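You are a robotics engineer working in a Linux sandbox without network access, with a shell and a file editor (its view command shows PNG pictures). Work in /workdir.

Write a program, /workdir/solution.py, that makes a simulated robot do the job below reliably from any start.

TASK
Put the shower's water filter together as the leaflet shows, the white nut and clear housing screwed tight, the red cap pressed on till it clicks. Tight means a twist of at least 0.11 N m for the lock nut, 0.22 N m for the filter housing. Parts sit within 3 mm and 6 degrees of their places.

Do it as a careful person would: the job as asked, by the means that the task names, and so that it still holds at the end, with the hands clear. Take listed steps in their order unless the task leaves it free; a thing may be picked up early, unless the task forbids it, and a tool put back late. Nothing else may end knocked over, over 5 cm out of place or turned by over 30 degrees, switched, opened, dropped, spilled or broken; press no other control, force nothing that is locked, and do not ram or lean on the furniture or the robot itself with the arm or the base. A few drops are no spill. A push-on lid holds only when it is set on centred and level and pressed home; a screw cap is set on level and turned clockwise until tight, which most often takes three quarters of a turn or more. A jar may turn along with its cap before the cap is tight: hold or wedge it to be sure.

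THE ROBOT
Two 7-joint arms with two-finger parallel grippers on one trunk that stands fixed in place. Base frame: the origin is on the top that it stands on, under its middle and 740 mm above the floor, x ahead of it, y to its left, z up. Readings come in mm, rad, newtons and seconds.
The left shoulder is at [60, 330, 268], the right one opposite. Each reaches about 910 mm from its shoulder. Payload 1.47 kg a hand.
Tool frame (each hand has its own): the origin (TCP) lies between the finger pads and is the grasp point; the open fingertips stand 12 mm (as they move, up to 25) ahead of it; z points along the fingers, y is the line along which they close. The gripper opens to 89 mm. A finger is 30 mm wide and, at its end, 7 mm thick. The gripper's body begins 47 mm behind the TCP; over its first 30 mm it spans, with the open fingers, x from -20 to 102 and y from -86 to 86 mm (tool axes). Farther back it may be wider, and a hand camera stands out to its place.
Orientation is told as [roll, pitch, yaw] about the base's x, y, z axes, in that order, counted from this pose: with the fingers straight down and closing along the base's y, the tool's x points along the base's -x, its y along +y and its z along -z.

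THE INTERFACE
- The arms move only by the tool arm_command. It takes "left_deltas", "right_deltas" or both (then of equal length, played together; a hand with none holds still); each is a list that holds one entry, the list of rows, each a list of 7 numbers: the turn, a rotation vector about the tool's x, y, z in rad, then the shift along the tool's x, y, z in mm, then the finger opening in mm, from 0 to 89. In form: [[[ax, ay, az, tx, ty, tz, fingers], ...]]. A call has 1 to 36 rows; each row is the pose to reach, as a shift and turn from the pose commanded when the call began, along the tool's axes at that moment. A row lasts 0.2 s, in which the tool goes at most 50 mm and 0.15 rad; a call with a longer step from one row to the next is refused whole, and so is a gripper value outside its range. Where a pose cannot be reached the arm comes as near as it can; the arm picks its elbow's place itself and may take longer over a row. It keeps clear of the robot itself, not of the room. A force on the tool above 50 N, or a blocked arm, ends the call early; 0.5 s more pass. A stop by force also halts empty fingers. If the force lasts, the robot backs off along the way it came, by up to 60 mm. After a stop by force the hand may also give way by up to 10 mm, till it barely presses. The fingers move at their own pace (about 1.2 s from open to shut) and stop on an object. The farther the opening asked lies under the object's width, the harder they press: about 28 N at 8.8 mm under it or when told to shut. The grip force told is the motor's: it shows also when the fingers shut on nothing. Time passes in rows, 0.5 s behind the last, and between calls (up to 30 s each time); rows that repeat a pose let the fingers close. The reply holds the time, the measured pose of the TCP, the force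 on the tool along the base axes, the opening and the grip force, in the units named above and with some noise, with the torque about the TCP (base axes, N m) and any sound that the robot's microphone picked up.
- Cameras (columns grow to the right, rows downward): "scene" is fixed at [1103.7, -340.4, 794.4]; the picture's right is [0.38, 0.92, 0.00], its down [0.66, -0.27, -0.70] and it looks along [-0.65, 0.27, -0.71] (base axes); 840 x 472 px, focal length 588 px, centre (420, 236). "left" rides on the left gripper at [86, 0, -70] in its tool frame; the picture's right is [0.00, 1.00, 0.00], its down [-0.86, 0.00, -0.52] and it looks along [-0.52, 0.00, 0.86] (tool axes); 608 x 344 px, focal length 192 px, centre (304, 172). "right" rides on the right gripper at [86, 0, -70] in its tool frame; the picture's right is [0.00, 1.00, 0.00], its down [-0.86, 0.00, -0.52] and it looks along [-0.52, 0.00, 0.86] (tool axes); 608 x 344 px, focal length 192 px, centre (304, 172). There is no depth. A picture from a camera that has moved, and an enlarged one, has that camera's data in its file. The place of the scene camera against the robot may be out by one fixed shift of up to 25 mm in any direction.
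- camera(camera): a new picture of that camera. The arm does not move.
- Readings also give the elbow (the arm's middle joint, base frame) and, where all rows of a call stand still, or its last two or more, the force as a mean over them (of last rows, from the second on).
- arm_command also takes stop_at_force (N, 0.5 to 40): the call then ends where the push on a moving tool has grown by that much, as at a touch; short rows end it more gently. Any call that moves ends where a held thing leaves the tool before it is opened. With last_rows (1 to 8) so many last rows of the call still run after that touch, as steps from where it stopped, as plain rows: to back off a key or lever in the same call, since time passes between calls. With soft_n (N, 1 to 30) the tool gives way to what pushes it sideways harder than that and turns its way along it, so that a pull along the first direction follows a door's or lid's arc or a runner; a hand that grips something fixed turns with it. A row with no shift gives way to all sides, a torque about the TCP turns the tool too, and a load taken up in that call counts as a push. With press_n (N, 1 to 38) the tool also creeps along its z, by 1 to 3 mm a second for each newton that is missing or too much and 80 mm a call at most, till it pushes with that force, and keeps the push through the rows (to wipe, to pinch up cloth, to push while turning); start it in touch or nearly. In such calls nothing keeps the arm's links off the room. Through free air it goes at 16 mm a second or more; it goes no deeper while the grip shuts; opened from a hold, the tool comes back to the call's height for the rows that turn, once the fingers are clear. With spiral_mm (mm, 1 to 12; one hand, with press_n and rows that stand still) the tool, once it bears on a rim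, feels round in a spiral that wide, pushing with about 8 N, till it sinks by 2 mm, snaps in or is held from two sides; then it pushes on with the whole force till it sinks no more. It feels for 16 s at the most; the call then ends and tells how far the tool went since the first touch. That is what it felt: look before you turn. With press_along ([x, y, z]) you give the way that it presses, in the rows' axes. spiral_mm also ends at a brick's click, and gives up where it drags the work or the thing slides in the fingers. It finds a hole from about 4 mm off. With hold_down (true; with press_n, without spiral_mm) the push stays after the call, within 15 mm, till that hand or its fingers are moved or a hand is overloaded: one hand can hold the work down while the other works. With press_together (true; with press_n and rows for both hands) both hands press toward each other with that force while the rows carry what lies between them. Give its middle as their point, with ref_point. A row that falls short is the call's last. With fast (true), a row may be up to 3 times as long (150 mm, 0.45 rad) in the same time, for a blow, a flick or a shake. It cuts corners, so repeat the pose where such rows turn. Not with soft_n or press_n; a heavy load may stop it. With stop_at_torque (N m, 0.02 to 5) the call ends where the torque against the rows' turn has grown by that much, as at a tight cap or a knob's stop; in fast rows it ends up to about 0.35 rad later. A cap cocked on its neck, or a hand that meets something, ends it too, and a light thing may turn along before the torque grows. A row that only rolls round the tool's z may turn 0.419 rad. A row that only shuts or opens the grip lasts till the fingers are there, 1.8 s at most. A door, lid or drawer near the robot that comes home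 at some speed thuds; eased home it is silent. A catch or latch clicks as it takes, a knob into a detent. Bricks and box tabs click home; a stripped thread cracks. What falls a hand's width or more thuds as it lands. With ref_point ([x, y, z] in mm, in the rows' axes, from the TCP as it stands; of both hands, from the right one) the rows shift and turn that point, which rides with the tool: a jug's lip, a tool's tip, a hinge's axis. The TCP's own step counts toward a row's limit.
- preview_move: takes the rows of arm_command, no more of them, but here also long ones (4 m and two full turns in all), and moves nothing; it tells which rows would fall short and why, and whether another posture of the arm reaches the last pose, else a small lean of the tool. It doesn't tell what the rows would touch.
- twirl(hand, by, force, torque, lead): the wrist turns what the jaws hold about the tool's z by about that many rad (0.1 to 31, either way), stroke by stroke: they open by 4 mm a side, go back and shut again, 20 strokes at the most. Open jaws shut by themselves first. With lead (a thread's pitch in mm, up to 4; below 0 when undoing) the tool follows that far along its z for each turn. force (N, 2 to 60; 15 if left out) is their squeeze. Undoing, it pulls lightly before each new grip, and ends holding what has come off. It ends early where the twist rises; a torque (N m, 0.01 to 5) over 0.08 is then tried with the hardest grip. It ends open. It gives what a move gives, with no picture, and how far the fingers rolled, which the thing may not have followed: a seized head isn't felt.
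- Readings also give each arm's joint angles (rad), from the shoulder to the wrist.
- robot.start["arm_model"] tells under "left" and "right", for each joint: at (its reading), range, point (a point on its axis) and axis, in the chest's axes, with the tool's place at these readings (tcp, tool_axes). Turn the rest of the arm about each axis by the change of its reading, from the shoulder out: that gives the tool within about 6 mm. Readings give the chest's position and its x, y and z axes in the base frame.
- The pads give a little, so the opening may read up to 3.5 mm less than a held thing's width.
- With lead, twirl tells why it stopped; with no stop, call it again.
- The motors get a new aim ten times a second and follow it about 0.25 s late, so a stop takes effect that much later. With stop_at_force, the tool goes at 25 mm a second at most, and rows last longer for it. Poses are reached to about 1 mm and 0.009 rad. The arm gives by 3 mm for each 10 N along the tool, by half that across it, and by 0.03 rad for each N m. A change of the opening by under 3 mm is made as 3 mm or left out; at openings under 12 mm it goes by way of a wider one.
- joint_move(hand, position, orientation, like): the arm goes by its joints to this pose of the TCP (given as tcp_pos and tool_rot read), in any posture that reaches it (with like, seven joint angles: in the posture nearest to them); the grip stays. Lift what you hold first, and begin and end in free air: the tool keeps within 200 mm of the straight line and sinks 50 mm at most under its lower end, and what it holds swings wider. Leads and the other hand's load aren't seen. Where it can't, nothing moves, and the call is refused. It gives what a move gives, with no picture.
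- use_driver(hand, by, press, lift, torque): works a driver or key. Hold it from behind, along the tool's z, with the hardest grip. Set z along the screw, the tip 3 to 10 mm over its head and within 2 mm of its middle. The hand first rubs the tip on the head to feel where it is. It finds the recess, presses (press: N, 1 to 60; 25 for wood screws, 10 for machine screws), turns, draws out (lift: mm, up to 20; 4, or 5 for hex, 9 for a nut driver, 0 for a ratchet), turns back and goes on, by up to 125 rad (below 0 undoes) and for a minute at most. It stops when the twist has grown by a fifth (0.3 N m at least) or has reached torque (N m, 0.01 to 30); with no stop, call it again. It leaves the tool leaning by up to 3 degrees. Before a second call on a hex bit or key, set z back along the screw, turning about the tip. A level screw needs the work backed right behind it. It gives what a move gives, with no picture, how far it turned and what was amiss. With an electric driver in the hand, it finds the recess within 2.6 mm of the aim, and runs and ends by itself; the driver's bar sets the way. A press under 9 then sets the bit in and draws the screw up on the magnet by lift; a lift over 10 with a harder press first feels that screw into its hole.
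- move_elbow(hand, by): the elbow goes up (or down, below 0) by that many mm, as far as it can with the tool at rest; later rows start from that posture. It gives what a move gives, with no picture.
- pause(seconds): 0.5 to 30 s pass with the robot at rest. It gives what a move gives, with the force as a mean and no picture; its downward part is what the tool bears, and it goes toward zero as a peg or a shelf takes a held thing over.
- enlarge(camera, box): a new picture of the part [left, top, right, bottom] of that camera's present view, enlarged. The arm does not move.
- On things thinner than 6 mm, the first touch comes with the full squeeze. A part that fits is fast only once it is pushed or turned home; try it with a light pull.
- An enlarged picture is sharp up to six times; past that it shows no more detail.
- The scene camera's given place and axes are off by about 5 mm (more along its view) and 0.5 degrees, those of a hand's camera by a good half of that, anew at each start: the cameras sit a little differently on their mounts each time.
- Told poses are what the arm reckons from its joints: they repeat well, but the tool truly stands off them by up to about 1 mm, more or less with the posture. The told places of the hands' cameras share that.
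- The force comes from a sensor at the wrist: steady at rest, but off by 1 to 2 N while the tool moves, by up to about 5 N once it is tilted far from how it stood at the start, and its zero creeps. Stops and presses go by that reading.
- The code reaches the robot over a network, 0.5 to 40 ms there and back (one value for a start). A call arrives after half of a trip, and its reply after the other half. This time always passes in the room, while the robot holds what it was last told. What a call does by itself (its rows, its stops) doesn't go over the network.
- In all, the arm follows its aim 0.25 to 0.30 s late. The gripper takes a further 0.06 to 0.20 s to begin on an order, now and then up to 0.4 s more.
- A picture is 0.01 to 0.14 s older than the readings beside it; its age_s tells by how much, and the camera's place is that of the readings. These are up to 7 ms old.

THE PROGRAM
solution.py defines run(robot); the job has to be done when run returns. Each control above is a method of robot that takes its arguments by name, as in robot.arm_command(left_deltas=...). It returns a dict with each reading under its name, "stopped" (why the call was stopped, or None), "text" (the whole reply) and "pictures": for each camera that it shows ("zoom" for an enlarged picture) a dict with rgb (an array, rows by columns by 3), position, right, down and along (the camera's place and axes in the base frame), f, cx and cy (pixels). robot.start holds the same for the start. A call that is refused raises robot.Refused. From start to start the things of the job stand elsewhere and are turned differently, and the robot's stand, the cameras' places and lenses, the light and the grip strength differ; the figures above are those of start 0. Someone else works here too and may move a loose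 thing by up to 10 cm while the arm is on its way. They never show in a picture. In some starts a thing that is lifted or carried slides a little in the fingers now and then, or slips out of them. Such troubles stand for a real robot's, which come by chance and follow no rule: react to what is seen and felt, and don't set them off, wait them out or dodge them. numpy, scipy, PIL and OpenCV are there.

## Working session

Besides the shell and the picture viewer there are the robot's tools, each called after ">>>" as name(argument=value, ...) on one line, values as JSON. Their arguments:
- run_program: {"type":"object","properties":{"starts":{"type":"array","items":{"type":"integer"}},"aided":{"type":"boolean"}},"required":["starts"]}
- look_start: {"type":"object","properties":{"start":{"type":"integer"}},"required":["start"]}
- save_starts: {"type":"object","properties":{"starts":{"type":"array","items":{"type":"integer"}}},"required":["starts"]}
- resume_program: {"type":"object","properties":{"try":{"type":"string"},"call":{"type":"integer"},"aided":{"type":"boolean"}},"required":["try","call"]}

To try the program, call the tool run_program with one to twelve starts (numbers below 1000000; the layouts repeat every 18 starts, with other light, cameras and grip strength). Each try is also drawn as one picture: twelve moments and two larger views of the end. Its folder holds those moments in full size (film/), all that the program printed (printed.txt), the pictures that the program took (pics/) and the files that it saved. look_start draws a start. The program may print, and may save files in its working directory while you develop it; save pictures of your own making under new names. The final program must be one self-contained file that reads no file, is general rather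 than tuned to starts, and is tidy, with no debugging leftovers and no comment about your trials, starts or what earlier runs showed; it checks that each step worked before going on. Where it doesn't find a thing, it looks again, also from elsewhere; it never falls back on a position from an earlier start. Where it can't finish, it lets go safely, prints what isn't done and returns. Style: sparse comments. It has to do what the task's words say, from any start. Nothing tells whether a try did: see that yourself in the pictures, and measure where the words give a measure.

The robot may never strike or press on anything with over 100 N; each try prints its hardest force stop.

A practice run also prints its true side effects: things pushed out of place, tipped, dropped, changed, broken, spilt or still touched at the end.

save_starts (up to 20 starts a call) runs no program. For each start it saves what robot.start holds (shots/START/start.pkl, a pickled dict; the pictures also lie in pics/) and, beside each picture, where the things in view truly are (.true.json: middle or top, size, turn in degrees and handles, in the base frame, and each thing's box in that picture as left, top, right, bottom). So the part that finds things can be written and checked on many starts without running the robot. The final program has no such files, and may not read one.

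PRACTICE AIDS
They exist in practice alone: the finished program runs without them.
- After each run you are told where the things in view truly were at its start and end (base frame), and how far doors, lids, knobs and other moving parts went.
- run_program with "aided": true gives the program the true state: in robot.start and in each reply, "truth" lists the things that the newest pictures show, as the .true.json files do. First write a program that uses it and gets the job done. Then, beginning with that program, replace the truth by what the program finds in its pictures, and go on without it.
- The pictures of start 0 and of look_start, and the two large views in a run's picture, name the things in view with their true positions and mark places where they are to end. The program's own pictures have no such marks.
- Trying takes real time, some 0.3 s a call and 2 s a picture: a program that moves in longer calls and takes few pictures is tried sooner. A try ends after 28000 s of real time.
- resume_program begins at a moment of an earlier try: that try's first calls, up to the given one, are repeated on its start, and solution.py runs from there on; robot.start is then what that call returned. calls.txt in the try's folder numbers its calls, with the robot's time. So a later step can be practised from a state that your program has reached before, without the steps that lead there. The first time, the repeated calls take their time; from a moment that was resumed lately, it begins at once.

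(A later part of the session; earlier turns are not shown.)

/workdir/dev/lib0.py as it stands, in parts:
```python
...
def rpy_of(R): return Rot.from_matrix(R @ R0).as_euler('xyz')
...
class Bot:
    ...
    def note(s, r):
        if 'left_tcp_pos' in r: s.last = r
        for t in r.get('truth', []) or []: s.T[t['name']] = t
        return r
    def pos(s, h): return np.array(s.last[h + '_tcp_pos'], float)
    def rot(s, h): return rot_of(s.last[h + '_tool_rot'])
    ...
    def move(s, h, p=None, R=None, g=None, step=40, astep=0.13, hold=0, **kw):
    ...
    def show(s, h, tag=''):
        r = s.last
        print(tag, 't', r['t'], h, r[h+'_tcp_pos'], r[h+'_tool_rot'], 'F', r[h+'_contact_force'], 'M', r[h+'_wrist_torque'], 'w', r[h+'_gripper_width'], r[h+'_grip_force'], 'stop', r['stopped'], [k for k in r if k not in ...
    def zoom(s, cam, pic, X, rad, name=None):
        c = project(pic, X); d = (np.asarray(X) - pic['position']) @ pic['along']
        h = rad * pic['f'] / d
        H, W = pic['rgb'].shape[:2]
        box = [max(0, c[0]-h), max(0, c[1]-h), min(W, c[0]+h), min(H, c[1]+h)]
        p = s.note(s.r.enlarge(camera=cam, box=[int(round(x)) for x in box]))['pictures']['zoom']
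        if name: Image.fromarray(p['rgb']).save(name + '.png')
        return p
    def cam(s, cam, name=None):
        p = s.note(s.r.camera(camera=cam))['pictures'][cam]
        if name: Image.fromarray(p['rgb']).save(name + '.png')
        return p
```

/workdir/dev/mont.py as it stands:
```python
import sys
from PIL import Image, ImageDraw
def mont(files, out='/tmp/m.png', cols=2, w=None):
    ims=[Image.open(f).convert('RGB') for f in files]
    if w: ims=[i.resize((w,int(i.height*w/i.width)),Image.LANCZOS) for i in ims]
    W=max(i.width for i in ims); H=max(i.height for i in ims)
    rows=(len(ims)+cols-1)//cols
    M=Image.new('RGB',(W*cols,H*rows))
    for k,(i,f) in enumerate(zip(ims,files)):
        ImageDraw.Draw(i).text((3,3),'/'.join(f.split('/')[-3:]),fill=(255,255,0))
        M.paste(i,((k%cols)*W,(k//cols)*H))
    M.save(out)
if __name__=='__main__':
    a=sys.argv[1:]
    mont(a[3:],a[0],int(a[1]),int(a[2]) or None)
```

>>> run_program(starts=[3], aided=true)

```text
start 3: the program ran to its end; ended at 85 s after 43 calls; force stops 0; side effects: none; picture: runs/005_start3/film.png
truly, at the start (base frame, mm): water filter base middle [460.0, -146.0, 69.0], turned 72.0 degrees; sealing ring middle [660.0, -216.0, 14.0], turned 90.0 degrees; steel strainer middle [325.0, -140.0, 9.0], turned 90.0 degrees; gold cartridge middle [199.0, -300.0, 10.0], turned -11.0 degrees; orange cartridge middle [250.0, -140.0, 14.0], turned 90.0 degrees; black cartridge middle [325.0, -220.0, 14.0], turned 90.0 degrees; sediment pad middle [118.0, -75.0, 5.0], turned 72.0 degrees; lock nut middle [635.0, -135.0, 12.0], turned 90.0 degrees; filter housing middle [772.0, -160.0, 73.0], turned 90.0 degrees; dust cap middle [698.0, -135.0, 12.0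], turned 90.0 degrees; small red t-shirt middle [296.0, 146.0, 11.0], its own corners (two of the hem, then the upper outer ends) [[269.0, 255.0, 12.0], [343.0, 255.0, 8.0], [362.0, 176.0, 9.0], [231.0, 174.0, 11.0]], the middle of its top edge [291.0, 258.0, 8.0], 27% lying open; filter leaflet middle [650.0, 124.0, 133.0], turned 12.0 degrees; filter layer tray middle [250.0, -180.0, 7.0], turned 0.0 degrees
truly, at the end (base frame, mm): water filter base middle [460.0, -146.0, 69.0], turned 72.0 degrees; sealing ring middle [660.0, -216.0, 14.0], turned 90.0 degrees; steel strainer middle [325.0, -140.0, 9.0], turned 90.0 degrees; gold cartridge middle [199.0, -300.0, 10.0], turned -11.0 degrees; orange cartridge middle [250.0, -140.0, 14.0], turned 90.0 degrees; black cartridge middle [325.0, -220.0, 14.0], turned 90.0 degrees; sediment pad middle [118.0, -75.0, 5.0], turned 72.0 degrees; lock nut middle [635.0, -135.0, 12.0], turned 90.0 degrees; filter housing middle [772.0, -160.0, 73.0], turned 90.0 degrees; dust cap middle [698.0, -135.0, 12.0], turned 90.0 degrees; filter layer tray middle [250.0, -180.0, 7.0], turned 0.0 degrees; filter housing tray middle [710.0, -180.0, 7.0], turned 0.0 degrees; filter leaflet middle [650.0, 124.0, 133.0], turned 12.0 degrees; small red t-shirt middle [296.0, 146.0, 11.0], its own corners (two of the hem, then the upper outer ends) [[269.0, 255.0, 12.0], [343.0, 255.0, 8.0], [362.0, 176.0, 9.0], [231.0, 174.0, 11.0]], the middle of its top edge [291.0, 258.0, 8.0], 27% lying open
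 about the tool's z of", 'stopped in row 15 (right hand)'] 
tip 42 t 46.6 right [500.3, -290.0, 23.5] [0.002, 0.004, -0.009] F [-0.2, 0.3, 0.4] M [-0.06, 0.0, 0.01] w 42.1 0.4 stop stopped in row 15 (right hand): the force on the tool changed by as much as was asked; the commanded pose now lies on the row's line, as far along as the tool got ["right joints allow a turn about the tool's z of", 'stopped in row 15 (right hand)'] 
tip 28 t 52.5 right [500.0, -290.6, 24.8] [-0.002, -0.003, 0.002] F [-0.3, 0.0, 1.3] M [-0.01, 0.0, 0.02] w 28.1 0.1 stop stopped in row 13 (right hand): the force on the tool changed by as much as was asked; the commanded pose now lies on the row's line, as far along as the tool got ["right joints allow a turn about the tool's z of", 'stopped in row 13 (right hand)'] 
tip 14 t 58.3 right [500.7, -290.1, 24.8] [-0.003, 0.009, 0.002] F [-0.5, 0.3, 0.5] M [-0.07, -0.02, 0.01] w 14.0 0.2 stop stopped in row 13 (right hand): the force on the tool changed by as much as was asked; the commanded pose now lies on the row's line, as far along as the tool got ["right joints allow a turn about the tool's z of", 'stopped in row 13 (right hand)'] 
tip 6 t 64.3 right [500.3, -289.5, 24.5] [0.002, 0.004, 0.002] F [-0.2, 0.4, 0.8] M [-0.06, 0.05, 0.0] w 6.1 0.0 stop stopped in row 14 (right hand): the force on the tool changed by as much as was asked; the commanded pose now lies on the row's line, as far along as the tool got ["right joints allow a turn about the tool's z of", 'stopped in row 14 (right hand)'] 
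tip 0 t 70.5 right [500.3, -289.7, 23.8] [0.002, 0.002, 0.002] F [-0.1, 0.1, 0.7] M [-0.02, 0.05, 0.0] w 0.0 18.7 stop stopped in row 14 (right hand): the force on the tool changed by as much as was asked; the commanded pose now lies on the row's line, as far along as the tool got ["right joints allow a turn about the tool's z of", 'stopped in row 14 (right hand)'] 
pre t 79.3 right [460.0, -145.9, 104.9] [0.002, -0.004, -0.005] F [0.1, -0.1, 0.0] M [0.01, 0.02, 0.0] w 42.1 0.0 stop None ['left_mean force', 'right_mean force', "right joints allow a turn about the tool's z of"] 
palm t 83.3 right [460.3, -145.8, 90.0] [0.002, -0.004, -0.005] F [-0.3, 0.0, 0.2] M [-0.02, 0.01, 0.01] w 42.1 0.1 stop stopped in row 17 (right hand): the force on the tool changed by as much as was asked; the commanded pose now lies on the row's line, as far along as the tool got ["right joints allow a turn about the tool's z of", 'stopped in row 17 (right hand)']
```

```bash
cd /workdir; cut -c1-150 runs/005_start3/printed.txt; python3 dev/mont.py /tmp/m.png 2 0 runs/005_start3/g_*.png
```

```text
 t 3.5 right [539.0, -328.4, 214.6] [0.002, -0.002, 0.817] F [0.2, 0.0, 0.0] M [0.0, 0.03, -0.01] w 88.9 0.1 stop None ['right hand out of reach, appr
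 t 6.7 right [559.7, -330.0, 199.4] [-0.005, 0.001, -0.675] F [0.0, 0.2, 0.6] M [-0.03, 0.01, -0.01] w 88.9 0.2 stop None ["right joints allow a turn 
 t 9.7 right [559.6, -330.0, 199.6] [-0.005, 0.0, -0.673] F [-0.3, 0.1, 0.7] M [-0.01, -0.03, -0.01] w 42.5 0.1 stop None ['left_mean force', 'right_m
tip 89 t 19.8 right [500.1, -290.1, 11.9] [0.002, 0.003, 0.0] F [-0.5, 0.3, 0.9] M [-0.04, -0.03, 0.0] w 88.9 0.0 stop stopped in row 26 (right hand):
tip 75 t 27.4 right [499.9, -290.6, 16.9] [0.002, 0.002, 0.002] F [-0.3, -0.1, 1.0] M [-0.04, 0.02, -0.01] w 75.2 0.3 stop stopped in row 22 (right ha
tip 60 t 34.1 right [500.0, -290.4, 20.6] [0.002, 0.003, 0.0] F [-0.6, 0.4, 0.4] M [-0.07, -0.06, 0.0] w 60.1 0.2 stop stopped in row 17 (right hand):
tip 50 t 40.5 right [500.2, -291.0, 22.7] [-0.002, -0.004, 0.002] F [-0.5, 0.6, 0.7] M [-0.1, -0.03, 0.01] w 50.0 0.1 stop stopped in row 15 (right ha
tip 42 t 46.6 right [500.3, -290.0, 23.5] [0.002, 0.004, -0.009] F [-0.2, 0.3, 0.4] M [-0.06, 0.0, 0.01] w 42.1 0.4 stop stopped in row 15 (right hand
tip 28 t 52.5 right [500.0, -290.6, 24.8] [-0.002, -0.003, 0.002] F [-0.3, 0.0, 1.3] M [-0.01, 0.0, 0.02] w 28.1 0.1 stop stopped in row 13 (right han
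tip 14 t 58.3 right [500.7, -290.1, 24.8] [-0.003, 0.009, 0.002] F [-0.5, 0.3, 0.5] M [-0.07, -0.02, 0.01] w 14.0 0.2 stop stopped in row 13 (right ha
tip 6 t 64.3 right [500.3, -289.5, 24.5] [0.002, 0.004, 0.002] F [-0.2, 0.4, 0.8] M [-0.06, 0.05, 0.0] w 6.1 0.0 stop stopped in row 14 (right hand): 
tip 0 t 70.5 right [500.3, -289.7, 23.8] [0.002, 0.002, 0.002] F [-0.1, 0.1, 0.7] M [-0.02, 0.05, 0.0] w 0.0 18.7 stop stopped in row 14 (right hand):
pre t 79.3 right [460.0, -145.9, 104.9] [0.002, -0.004, -0.005] F [0.1, -0.1, 0.0] M [0.01, 0.02, 0.0] w 42.1 0.0 stop None ['left_mean force', 'right
palm t 83.3 right [460.3, -145.8, 90.0] [0.002, -0.004, -0.005] F [-0.3, 0.0, 0.2] M [-0.02, 0.01, 0.01] w 42.1 0.1 stop stopped in row 17 (right hand
```

View /tmp/m.png

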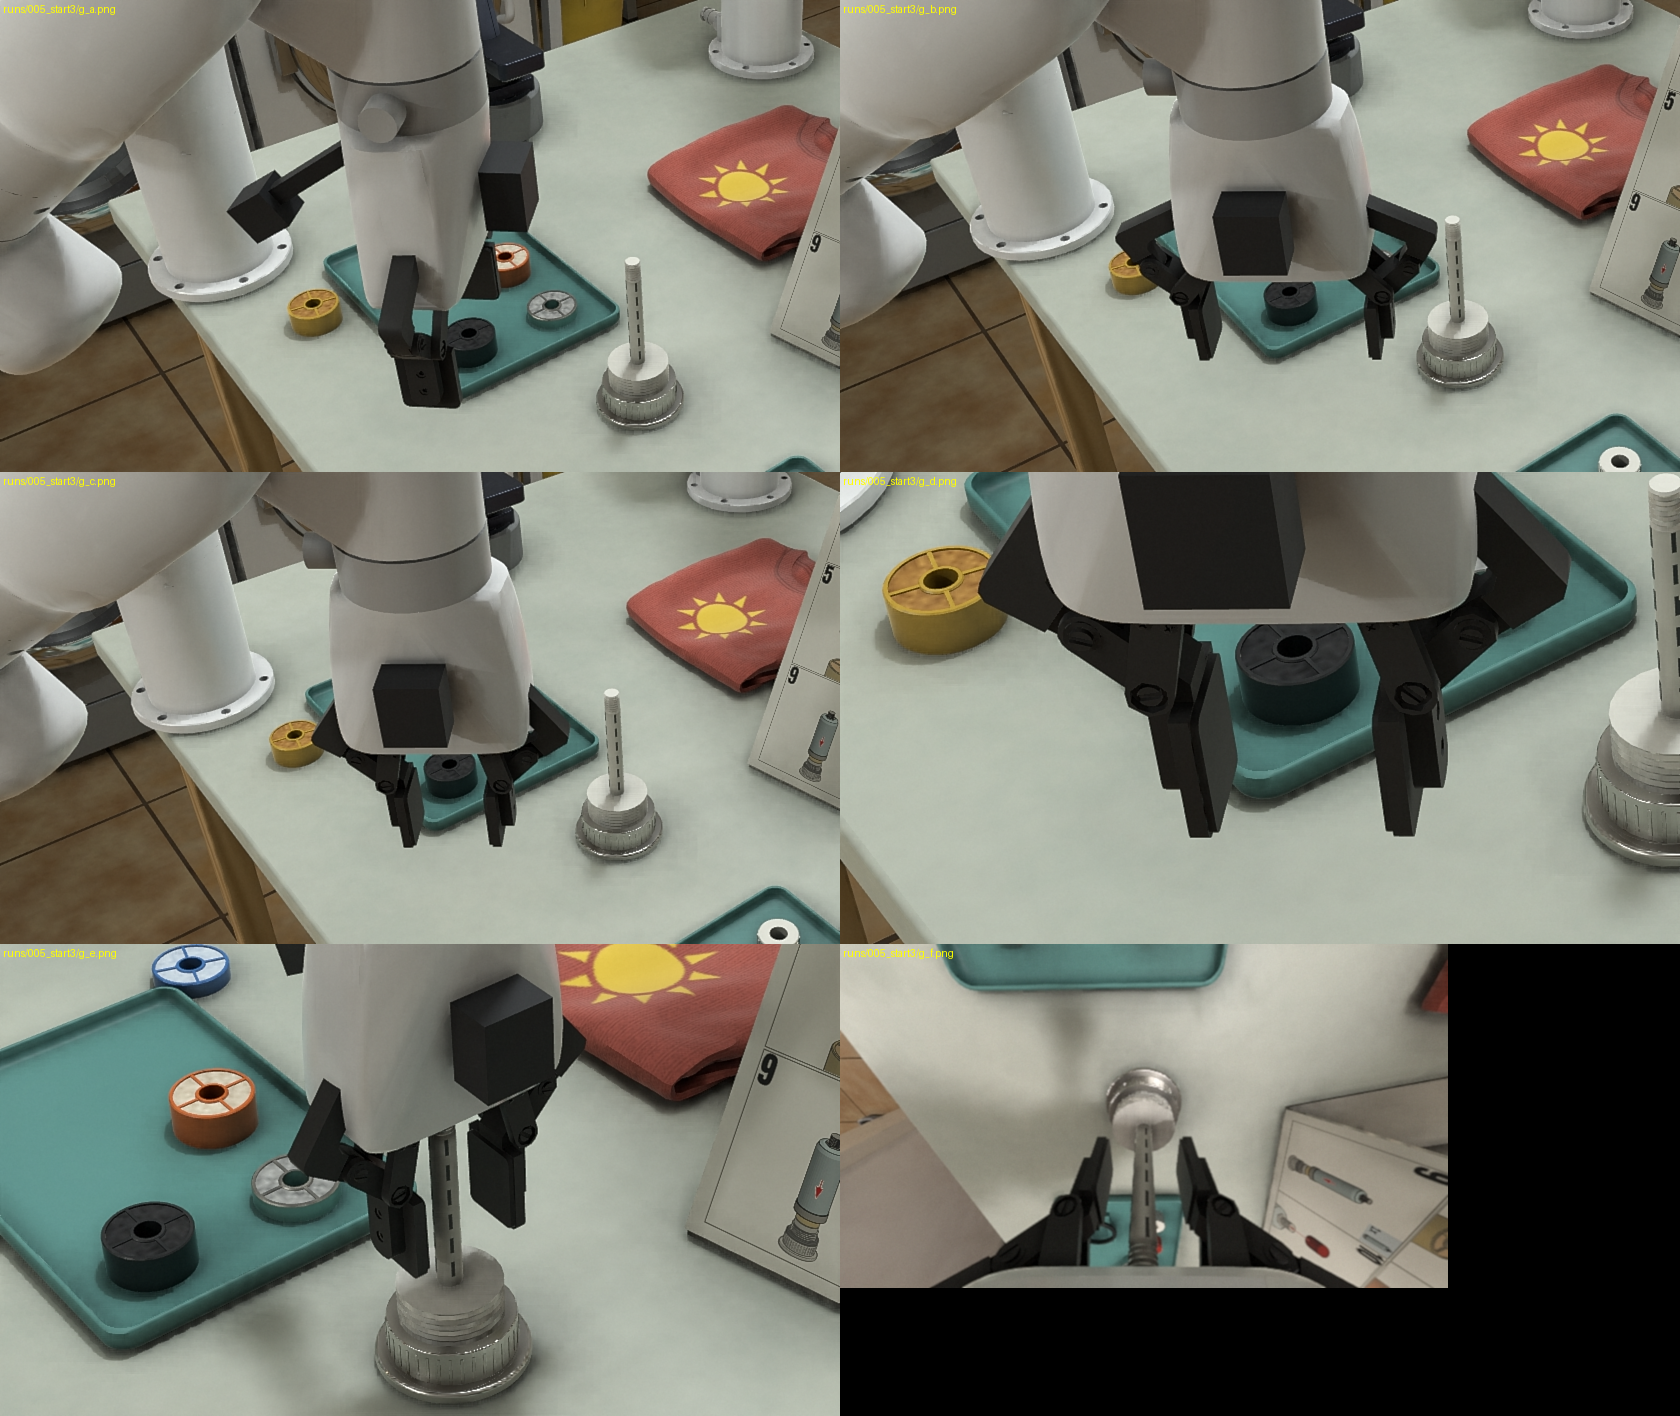

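```bash
cd /workdir; cat >> dev/lib0.py <<'EOF'
def lean(az, tilt):
    """camera side of the hand points to azimuth az; fingers lean that way by tilt"""
    u = np.array([np.cos(az), np.sin(az), 0]); w = np.array([0, 0, 1.0])
    x = np.cos(tilt) * u + np.sin(tilt) * w; z = np.sin(tilt) * u - np.cos(tilt) * w
    return np.stack([x, np.cross(z, x), z], 1)
class Kin:
    def __init__(s, start, h):
        m = start['arm_model'][h]
        c = np.array(start['chest position'])
        s.at = np.array(m['at']); s.lim = np.array(m['range']); s.P = np.array(m['point']) + c
        s.A = np.array(m['axis']); s.A /= np.linalg.norm(s.A, axis=1)[:, None]
        s.tcp = np.array(m['tcp']) + c; s.R = Rot.from_matrix(np.array(m['tool_axes']).T).as_matrix()
        s.K = np.array([[[0, -a[2], a[1]], [a[2], 0, -a[0]], [-a[1], a[0], 0]] for a in s.A]); s.K2 = s.K @ s.K
    def fk(s, q):
        d = q - s.at
        E = np.eye(3) + np.sin(d)[:, None, None] * s.K + (1 - np.cos(d))[:, None, None] * s.K2
        R = np.eye(3); t = np.zeros(3); P = np.zeros((7, 3)); A = np.zeros((7, 3))
        for i in range(7):
            P[i] = R @ s.P[i] + t; A[i] = R @ s.A[i]
            R = R @ E[i]; t = P[i] - R @ s.P[i]
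        return R @ s.tcp + t, R @ s.R, P, A
    def ik(s, p, R, q, n=60, rest=None):
        q = np.array(q, float)
        for k in range(n):
            pc, Rc, P, A = s.fk(q)
            e = np.r_[(p - pc) / 200, Rot.from_matrix(R @ Rc.T).as_rotvec()]
            if np.linalg.norm(e) < 2e-3: return q
            J = np.vstack([np.cross(A, pc - P).T / 200, A.T])
            Ji = J.T @ np.linalg.inv(J @ J.T + 2e-3 * np.eye(6))
            dq = Ji @ e
            if rest is not None and k < n // 2: dq += 0.3 * (np.eye(7) - Ji @ J) @ (rest - q)
            dq *= min(1, 0.4 / np.abs(dq).max())
            q = np.clip(q + dq, s.lim[:, 0] + 0.03, s.lim[:, 1] - 0.03)
        return None
EOF
cat > /tmp/t.py <<'EOF'
exec(open('dev/lib0.py').read())
import pickle
np.set_printoptions(precision=2, suppress=True, linewidth=150)
for s in range(18):
    st=pickle.load(open(f'shots/{s}/start.pkl','rb')); print(s, st['left_joint angles'], st['right_joint angles'])
st=pickle.load(open('shots/3/start.pkl','rb'))
for h in ['left','right']:
    k=Kin(st,h); print(k.fk(np.zeros(7)))
k=Kin(st,'right')
for p in [(460,-146,60),(460,-146,170),(660,-216,35),(772,-160,100),(772,-160,300),(118,-75,30),(104,-157,30),(199,-300,30),(250,-140,30)]:
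    for tilt in [0,0.7]:
        out=[]
        for az in range(-180,180,30):
            a=np.arctan2(p[1]+330,p[0]-60)
            rest=np.array([a,0,0,1.2,0,1.2,0.])
            q=k.ik(np.array(p),lean(np.radians(az),tilt),rest,100,rest)
            out.append(az if q is not None else None)
        print(p,tilt,out)
        q=k.ik(np.array(p),lean(a,tilt),rest,100,rest); print('   ',q)
EOF
python3 /tmp/t.py
```

```text
0 [0.428, 0.161, 0.29, 1.696, -0.049, 1.292, -2.416] [-1.061, -0.534, 0.67, 2.117, 0.325, 1.464, 2.642]
1 [0.447, 0.178, 0.29, 1.515, -0.051, 1.457, -2.407] [1.26, -0.833, -0.681, 2.169, -0.485, 1.667, -2.431]
2 [0.571, -0.105, -0.056, 2.007, -0.007, 1.239, -2.625] [1.335, -0.679, -0.785, 2.217, -0.468, 1.457, -2.414]
3 [0.627, -0.187, 0.058, 1.923, 0.012, 1.403, -2.461] [1.155, -0.922, -0.618, 2.218, -0.483, 1.726, -2.478]
4 [0.485, 0.073, 0.161, 1.677, -0.012, 1.391, -2.494] [-1.281, -0.321, 0.714, 2.128, 0.222, 1.269, 2.485]
5 [0.565, -0.147, 0.14, 1.943, 0.021, 1.347, -2.443] [-1.089, -0.49, 0.649, 2.224, 0.298, 1.328, 2.573]
6 [0.429, 0.091, 0.229, 1.562, -0.021, 1.492, -2.484] [-0.974, -0.515, 0.738, 2.208, 0.347, 1.342, 2.754]
7 [0.539, 0.162, 0.176, 1.585, -0.028, 1.396, -2.424] [-1.189, -0.269, 0.717, 1.96, 0.18, 1.388, 2.62]
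8 [0.408, 0.066, 0.225, 1.88, -0.016, 1.194, -2.503] [-1.243, -0.41, 0.916, 2.168, 0.34, 1.25, 2.662]
9 [0.553, 0.201, 0.183, 1.414, -0.037, 1.531, -2.409] [-0.817, -0.545, 0.447, 2.274, 0.23, 1.374, 2.667]
10 [0.599, 0.204, 0.138, 1.45, -0.028, 1.487, -2.403] [-1.08, -0.51, 0.642, 2.215, 0.304, 1.36, 2.571]
11 [0.632, -0.192, 0.049, 1.918, 0.01, 1.412, -2.464] [-1.824, -0.347, 0.646, 2.058, 0.209, 1.368, 1.892]
12 [1.408, -0.719, -0.871, 2.29, -0.541, 1.395, -2.356] [0.813, -0.255, -0.141, 1.941, -0.04, 1.454, -2.463]
13 [0.429, 0.127, 0.262, 1.571, -0.033, 1.449, -2.449] [-0.853, -0.644, 0.471, 2.29, 0.278, 1.445, 2.641]
14 [0.742, -0.271, 0.101, 1.923, 0.026, 1.487, -2.306] [-1.098, -0.489, 0.749, 2.192, 0.335, 1.332, 2.651]
15 [0.588, 0.182, 0.134, 1.562, -0.024, 1.401, -2.416] [-1.056, -0.192, 0.738, 2.025, 0.136, 1.262, 2.773]
16 [0.552, -0.127, 0.164, 2.021, 0.021, 1.246, -2.433] [-1.033, -0.634, 0.817, 2.258, 0.459, 1.374, 2.721]
17 [0.473, -0.089, 0.044, 2.035, 0.003, 1.196, -2.627] [1.4, -0.539, -0.836, 2.152, -0.398, 1.384, -2.424]
(array([ -40.92,  330.29, 1150.35]), array([[-1., -0.,  0.],
       [ 0., -1., -0.],
       [ 0., -0.,  1.]]), array([[  60.  ,  330.2 ,  267.9 ],
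       [  60.  ,  330.2 ,  267.9 ],
       [  60.  ,  330.18,  560.96],
       [ 112.49,  330.13,  560.96],
       [  35.  ,  330.23,  903.47],
       [  35.  ,  330.23,  903.47],
       [ -40.98,  330.25, 1000.55]]), array([[ 0.,  0., -1.],
       [ 0.,  1.,  0.],
       [ 0.,  0., -1.],
       [ 0.,  1., -0.],
       [-0., -0., -1.],
       [ 0.,  1., -0.],
       [-0.,  0., -1.]]))
(array([ -40.98, -329.7 , 1150.  ]), array([[-1., -0.,  0.],
       [ 0., -1.,  0.],
       [ 0.,  0.,  1.]]), array([[  60.  , -329.8 ,  267.9 ],
       [  60.  , -329.8 ,  267.9 ],
       [  60.06, -329.83,  560.93],
       [ 112.53, -329.84,  560.86],
       [  35.04, -329.8 ,  903.26],
       [  35.04, -329.8 ,  903.26],
       [ -40.99, -329.76, 1000.2 ]]), array([[ 0.,  0.,  1.],
       [-0.,  1.,  0.],
       [ 0.,  0.,  1.],
       [ 0.,  1., -0.],
       [ 0.,  0.,  1.],
       [ 0.,  1., -0.],
       [ 0.,  0.,  1.]]))
(460, -146, 60) 0 [-180, -150, -120, -90, -60, -30, 0, 30, 60, 90, 120, 150]
    [ 0.43  0.19 -0.    2.35  0.    0.6  -0.  ]
(460, -146, 60) 0.7 [-180, -150, -120, -90, -60, -30, 0, 30, 60, 90, 120, 150]
    [ 0.43  0.26  0.    2.82 -0.   -0.64  0.  ]
(460, -146, 170) 0 [-180, None, -120, -90, -60, -30, 0, 30, 60, 90, 120, 150]
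    [ 0.43 -0.03 -0.    2.25 -0.    0.92 -0.  ]
(460, -146, 170) 0.7 [-180, -150, -120, -90, -60, -30, 0, 30, 60, 90, 120, 150]
    [ 0.43 -0.24 -0.    2.85 -0.   -0.17 -0.  ]
(660, -216, 35) 0 [-180, -150, -120, -90, -60, -30, 0, 30, 60, 90, 120, 150]
    [ 0.19  0.71 -0.    1.61  0.    0.83 -0.  ]
(660, -216, 35) 0.7 [None, None, None, -90, -60, -30, 0, 30, 60, 90, 120, None]
    [ 0.19  0.62  0.    2.2  -0.   -0.38  0.  ]
(772, -160, 100) 0 [None, None, None, None, None, None, None, None, None, None, None, None]
    None
(772, -160, 100) 0.7 [None, None, None, None, -60, -30, 0, 30, 60, 90, None, None]
    [ 0.23  0.73  0.    1.71  0.    0.   -0.  ]
(772, -160, 300) 0 [None, None, None, None, None, None, None, None, None, None, None, None]
    None
(772, -160, 300) 0.7 [None, None, None, None, None, -30, 0, 30, 60, None, None, None]
    [ 0.23  0.44  0.    1.56  0.    0.44 -0.  ]
(118, -75, 30) 0 [-180, -150, -120, -90, -60, -30, 0, 30, 60, 90, 120, 150]
    [ 1.35 -0.23 -0.    2.98 -0.    0.39 -0.  ]
(118, -75, 30) 0.7 [-180, -150, -120, -90, -60, -30, 0, None, None, None, None, 150]
    None
(104, -157, 30) 0 [None, None, None, None, None, None, None, None, None, None, None, None]
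    None
(104, -157, 30) 0.7 [-180, -150, None, None, -60, -30, None, None, None, None, 120, None]
    None
(199, -300, 30) 0 [None, None, None, None, None, None, None, None, None, None, None, None]
    None
(199, -300, 30) 0.7 [None, None, -120, -90, None, None, None, None, None, None, 120, 150]
    None
(250, -140, 30) 0 [-180, -150, -120, -90, -60, -30, 0, 30, 60, 90, 120, 150]
    [ 0.79 -0.2  -0.    2.96 -0.    0.39 -0.  ]
(250, -140, 30) 0.7 [-180, -150, -120, -90, -60, -30, None, None, None, None, 120, 150]
    None
```

```bash
cd /workdir; cat >> dev/lib0.py <<'EOF'
def _jm(s, h, p, R, like=None):
    if not hasattr(s, 'kin'): s.kin = {k: Kin(s.r.start, k) for k in ('left', 'right')}
    k = s.kin[h]; p = np.asarray(p, float)
    if like is None:
        a = np.arctan2(p[1] - k.P[0][1], p[0] - k.P[0][0]) * k.A[0][2]
        rest = np.array([a, 0, 0, 2.2, 0, 0.6, 0.])
        like = k.ik(p, R, rest, 100, rest)
    t0 = s.last['t']
    r = s.note(s.r.joint_move(hand=h, position=list(map(float, p)), orientation=list(map(float, rpy_of(R))), like=list(map(float, like))))
    print('jm', np.round(like, 2), r[h + '_joint angles'], round(r['t'] - t0, 1))
    return r
Bot.jm = _jm
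def _show(s, h, tag=''):
    r = s.last
    print(tag, 't', r['t'], h[0], r[h+'_tcp_pos'], r[h+'_tool_rot'], 'F', r[h+'_contact_force'], 'M', r[h+'_wrist_torque'], 'w', r[h+'_gripper_width'], r[h+'_grip_force'], (r['stopped'] or '')[:70], [k for k in r if k not in s.r.start and 'joints allow' not in k and 'mean force' not in k and 'stopped in' not in k], r.get('sound',''))
Bot.show = _show
EOF
cat > dev/e3.py <<'EOF'
import pickle
def run(robot):
    b = Bot(robot)
    B = np.array(b.T['water filter base']['centre']) * [1, 1, 0]
    b.move('left', [400, 200, 350])
    h = 'right'; D = []
    def shot(tag, X, rad):
        p = b.cam(h); z = b.zoom(h, p, X, rad)
        D.append(dict(tag=tag, X=X, pic=z, tcp=b.pos(h), R=b.rot(h), q=b.last[h+'_joint angles']))
    r = b.jm(h, B + [0, 0, 260], lean(0.4, 0)); print(r['text'])
    for az, tilt, z in [(0.4, 0, 170), (0.4, 0.7, 175), (0.4, 0.7, 260), (-1.0, 0.7, 180), (-1.0, 0, 180), (-2.2, 0, 180), (1.6, 0, 180), (2.6, 0, 180), (0.4, -0.5, 200)]:
        b.move(h, B + [0, 0, z], lean(az, tilt)); b.show(h)
        shot('tip', B + [0, 0, 137], 15); shot('base', B + [0, 0, 25], 45)
    b.move(h, B + [0, 0, 200], lean(0.4, 0))
    b.move(h, B + [0, 0, 200], lean(-1.2, 0))
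    for n, rad in [('sealing ring', 35), ('lock nut', 22), ('dust cap', 22), ('black cartridge', 28), ('steel strainer', 28), ('orange cartridge', 28)]:
        c = np.array(b.T[n]['centre'])
        b.move(h, [c[0], c[1], 200], lean(0.2, 0.7 if c[0] > 500 else 0.0))
        b.move(h, [c[0], c[1], 170 if c[0] > 500 else 100]); b.show(h)
        shot(n, c, rad)
        b.move(h, [c[0], c[1], 200])
    c = np.array(b.T['filter housing']['centre'])
    b.move(h, [700, -200, 220], lean(0.2, 0.7))
    b.move(h, [c[0], c[1], 200]); b.show(h)
    shot('housing', c + [0, 0, 69], 35)
    b.move(h, [c[0] - 120, c[1], 170], lean(0.0, 1.4)); b.show(h)
    shot('housing', c, 85); shot('housing', c + [0, 0, 50], 40)
    pickle.dump(D, open('D.pkl', 'wb'))
EOF
cat dev/lib0.py dev/e3.py > solution.py
```

```text
(no output)
```

>>> run_program(starts=[3], aided=true)

```text
start 3: the program ran to its end; ended at 56 s after 88 calls; force stops 0; side effects: none; picture: runs/006_start3/film.png
truly, at the start (base frame, mm): water filter base middle [460.0, -146.0, 69.0], turned 72.0 degrees; sealing ring middle [660.0, -216.0, 14.0], turned 90.0 degrees; steel strainer middle [325.0, -140.0, 9.0], turned 90.0 degrees; gold cartridge middle [199.0, -300.0, 10.0], turned -11.0 degrees; orange cartridge middle [250.0, -140.0, 14.0], turned 90.0 degrees; black cartridge middle [325.0, -220.0, 14.0], turned 90.0 degrees; sediment pad middle [118.0, -75.0, 5.0], turned 72.0 degrees; lock nut middle [635.0, -135.0, 12.0], turned 90.0 degrees; filter housing middle [772.0, -160.0, 73.0], turned 90.0 degrees; dust cap middle [698.0, -135.0, 12.0], turned 90.0 degrees; small red t-shirt middle [296.0, 146.0, 11.0], its own corners (two of the hem, then the upper outer ends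) [[269.0, 255.0, 12.0], [343.0, 255.0, 8.0], [362.0, 176.0, 9.0], [231.0, 174.0, 11.0]], the middle of its top edge [291.0, 258.0, 8.0], 27% lying open; filter leaflet middle [650.0, 124.0, 133.0], turned 12.0 degrees; filter layer tray middle [250.0, -180.0, 7.0], turned 0.0 degrees
truly, at the end (base frame, mm): water filter base middle [460.0, -146.0, 69.0], turned 72.0 degrees; sealing ring middle [660.0, -216.0, 14.0], turned 90.0 degrees; steel strainer middle [325.0, -140.0, 9.0], turned 90.0 degrees; gold cartridge middle [199.0, -300.0, 10.0], turned -11.0 degrees; orange cartridge middle [250.0, -140.0, 14.0], turned 90.0 degrees; black cartridge middle [325.0, -220.0, 14.0], turned 90.0 degrees; sediment pad middle [118.0, -75.0, 5.0], turned 72.0 degrees; lock nut middle [635.0, -135.0, 12.0], turned 90.0 degrees; filter housing middle [772.0, -160.0, 73.0], turned 90.0 degrees; dust cap middle [698.0, -135.0, 12.0], turned 90.0 degrees; filter housing tray middle [710.0, -180.0, 7.0], turned 0.0 degrees; filter leaflet middle [650.0, 124.0, 133.0], turned 12.0 degrees; small red t-shirt middle [296.0, 146.0, 11.0], its own corners (two of the hem, then the upper outer ends) [[269.0, 255.0, 12.0], [343.0, 255.0, 8.0], [362.0, 176.0, 9.0], [231.0, 174.0, 11.0]], the middle of its top edge [291.0, 258.0, 8.0], 27% lying open; filter layer tray middle [250.0, -180.0, 7.0], turned 0.0 degrees
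ow: [9.0, 367.2, 559.1]
right_tcp_pos: [460.2, -145.8, 259.7]
right_tool_rot: [-0.002, 0.0, -2.743]
right_contact_force: [0.7, 0.0, 0.2]
right_wrist_torque: [0.01, 0.1, -0.01]
right_gripper_width: 88.9
right_grip_force: 0.1
right_joint angles: [0.45, -0.115, -0.019, 2.077, -0.002, 1.18, 0.033]
right_elbow: [77.0, -322.9, 565.1]
chest position: [0.0, 0.2, 267.9]
chest axes: [[1.0, 0.0, 0.0], [0.0, 1.0, 0.0], [0.0, 0.0, 1.0]]
 t 6.1 r [460.1, -146.2, 170.1] [-0.002, -0.002, -2.742] F [-0.1, 0.0, 0.2] M [0.0, -0.01, 0.0] w 88.9 0.2  [] 
 t 8.0 r [459.4, -146.5, 175.7] [0.007, 0.698, -2.74] F [0.1, 0.4, 0.2] M [-0.05, 0.04, -0.03] w 88.9 0.1  [] 
 t 9.2 r [459.9, -146.1, 260.1] [0.0, 0.705, -2.735] F [-0.3, -0.6, -0.4] M [0.08, -0.07, 0.03] w 88.9 0.0  [] 
 t 12.1 r [460.1, -145.4, 179.2] [-0.005, 0.7, 2.138] F [0.0, 0.0, 0.6] M [0.05, 0.03, 0.02] w 88.9 0.0  [] 
 t 13.9 r [459.9, -146.2, 179.9] [0.007, 0.002, 2.14] F [-0.2, 0.0, -0.2] M [0.01, -0.04, 0.0] w 88.9 0.0  [] 
 t 16.6 r [459.7, -145.7, 180.0] [0.002, -0.002, 0.946] F [0.0, 0.6, -0.1] M [-0.08, 0.0, 0.0] w 88.9 0.0  [] 
 t 19.7 r [460.3, -145.8, 180.5] [0.004, -0.005, -0.436] F [-0.4, 0.1, 0.0] M [0.0, -0.05, 0.01] w 88.9 0.1  ['right hand out of reach, approached as far as the arm can'] 
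 t 20.6 r [460.3, -146.1, 180.0] [0.005, -0.002, -0.436] F [0.3, 0.4, 0.2] M [-0.05, 0.05, 0.0] w 88.9 0.0  ['right hand out of reach, approached as far as the arm can'] 
 t 21.4 r [460.3, -146.1, 180.0] [0.005, -0.002, -0.436] F [0.2, 0.4, 0.1] M [-0.06, 0.02, 0.0] w 88.9 0.0  ['right hand out of reach, approached as far as the arm can'] 
 t 30.4 r [659.7, -216.0, 169.7] [0.002, 0.702, -2.948] F [0.0, 0.7, 0.3] M [-0.08, 0.04, -0.07] w 88.9 0.1  [] 
 t 33.3 r [635.1, -135.0, 170.2] [0.0, 0.702, -2.938] F [-0.1, 0.1, -0.2] M [0.0, -0.02, -0.01] w 88.9 0.1  [] 
 t 36.0 r [698.0, -135.1, 170.1] [0.0, 0.698, -2.944] F [0.0, 0.5, 0.3] M [-0.06, 0.04, -0.04] w 88.9 0.0  [] 
 t 41.2 r [324.6, -219.8, 100.0] [0.002, 0.002, -2.939] F [0.1, 0.5, 0.2] M [-0.06, 0.02, 0.01] w 88.9 0.0  [] 
 t 44.7 r [324.8, -140.6, 99.7] [0.0, -0.005, -2.941] F [0.2, -0.3, 0.1] M [0.04, 0.04, 0.0] w 88.9 0.1  [] 
 t 48.1 r [249.9, -140.5, 99.7] [0.0, -0.005, -2.941] F [0.2, 0.1, 0.2] M [0.0, 0.03, 0.01] w 88.9 0.2  [] 
 t 53.5 r [772.1, -160.6, 199.4] [0.005, 0.694, -2.943] F [-0.3, 0.6, 0.2] M [-0.08, -0.02, -0.05] w 88.9 0.1  [] 
 t 55.4 r [651.6, -159.7, 170.6] [0.007, 1.403, -3.135] F [0.4, -0.2, 0.1] M [0.01, 0.02, 0.03] w 88.9 0.0  []
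```

```bash
cd /workdir; grep jm runs/006_start3/printed.txt; cat > /tmp/t.py <<'EOF'
exec(open('dev/lib0.py').read())
import pickle
D=pickle.load(open('runs/006_start3/D.pkl','rb'))
ims=[cv2.resize(d['pic']['rgb'],(426,241),interpolation=cv2.INTER_AREA) for d in D[:12]+D[18:]]
while len(ims)%4: ims.append(ims[0]*0)
Image.fromarray(np.vstack([np.hstack(ims[i:i+4]) for i in range(0,len(ims),4)])).save('/tmp/m.png')
print([round(d['pic']['f']/191.7,1) for d in D])
EOF
python3 /tmp/t.py
```

```text
jm [ 0.43 -0.12  0.    2.08  0.    1.18  0.03] [0.45, -0.115, -0.019, 2.077, -0.002, 1.18, 0.033] 3.6
[7.8, 4.5, 8.4, 5.0, 13.8, 6.7, 8.8, 5.1, 8.4, 4.7, 8.4, 4.7, 8.4, 4.7, 8.4, 4.7, 8.4, 4.7, 6.6, 10.7, 10.4, 5.6, 5.8, 5.6, 4.1, 2.7, 5.1]
```

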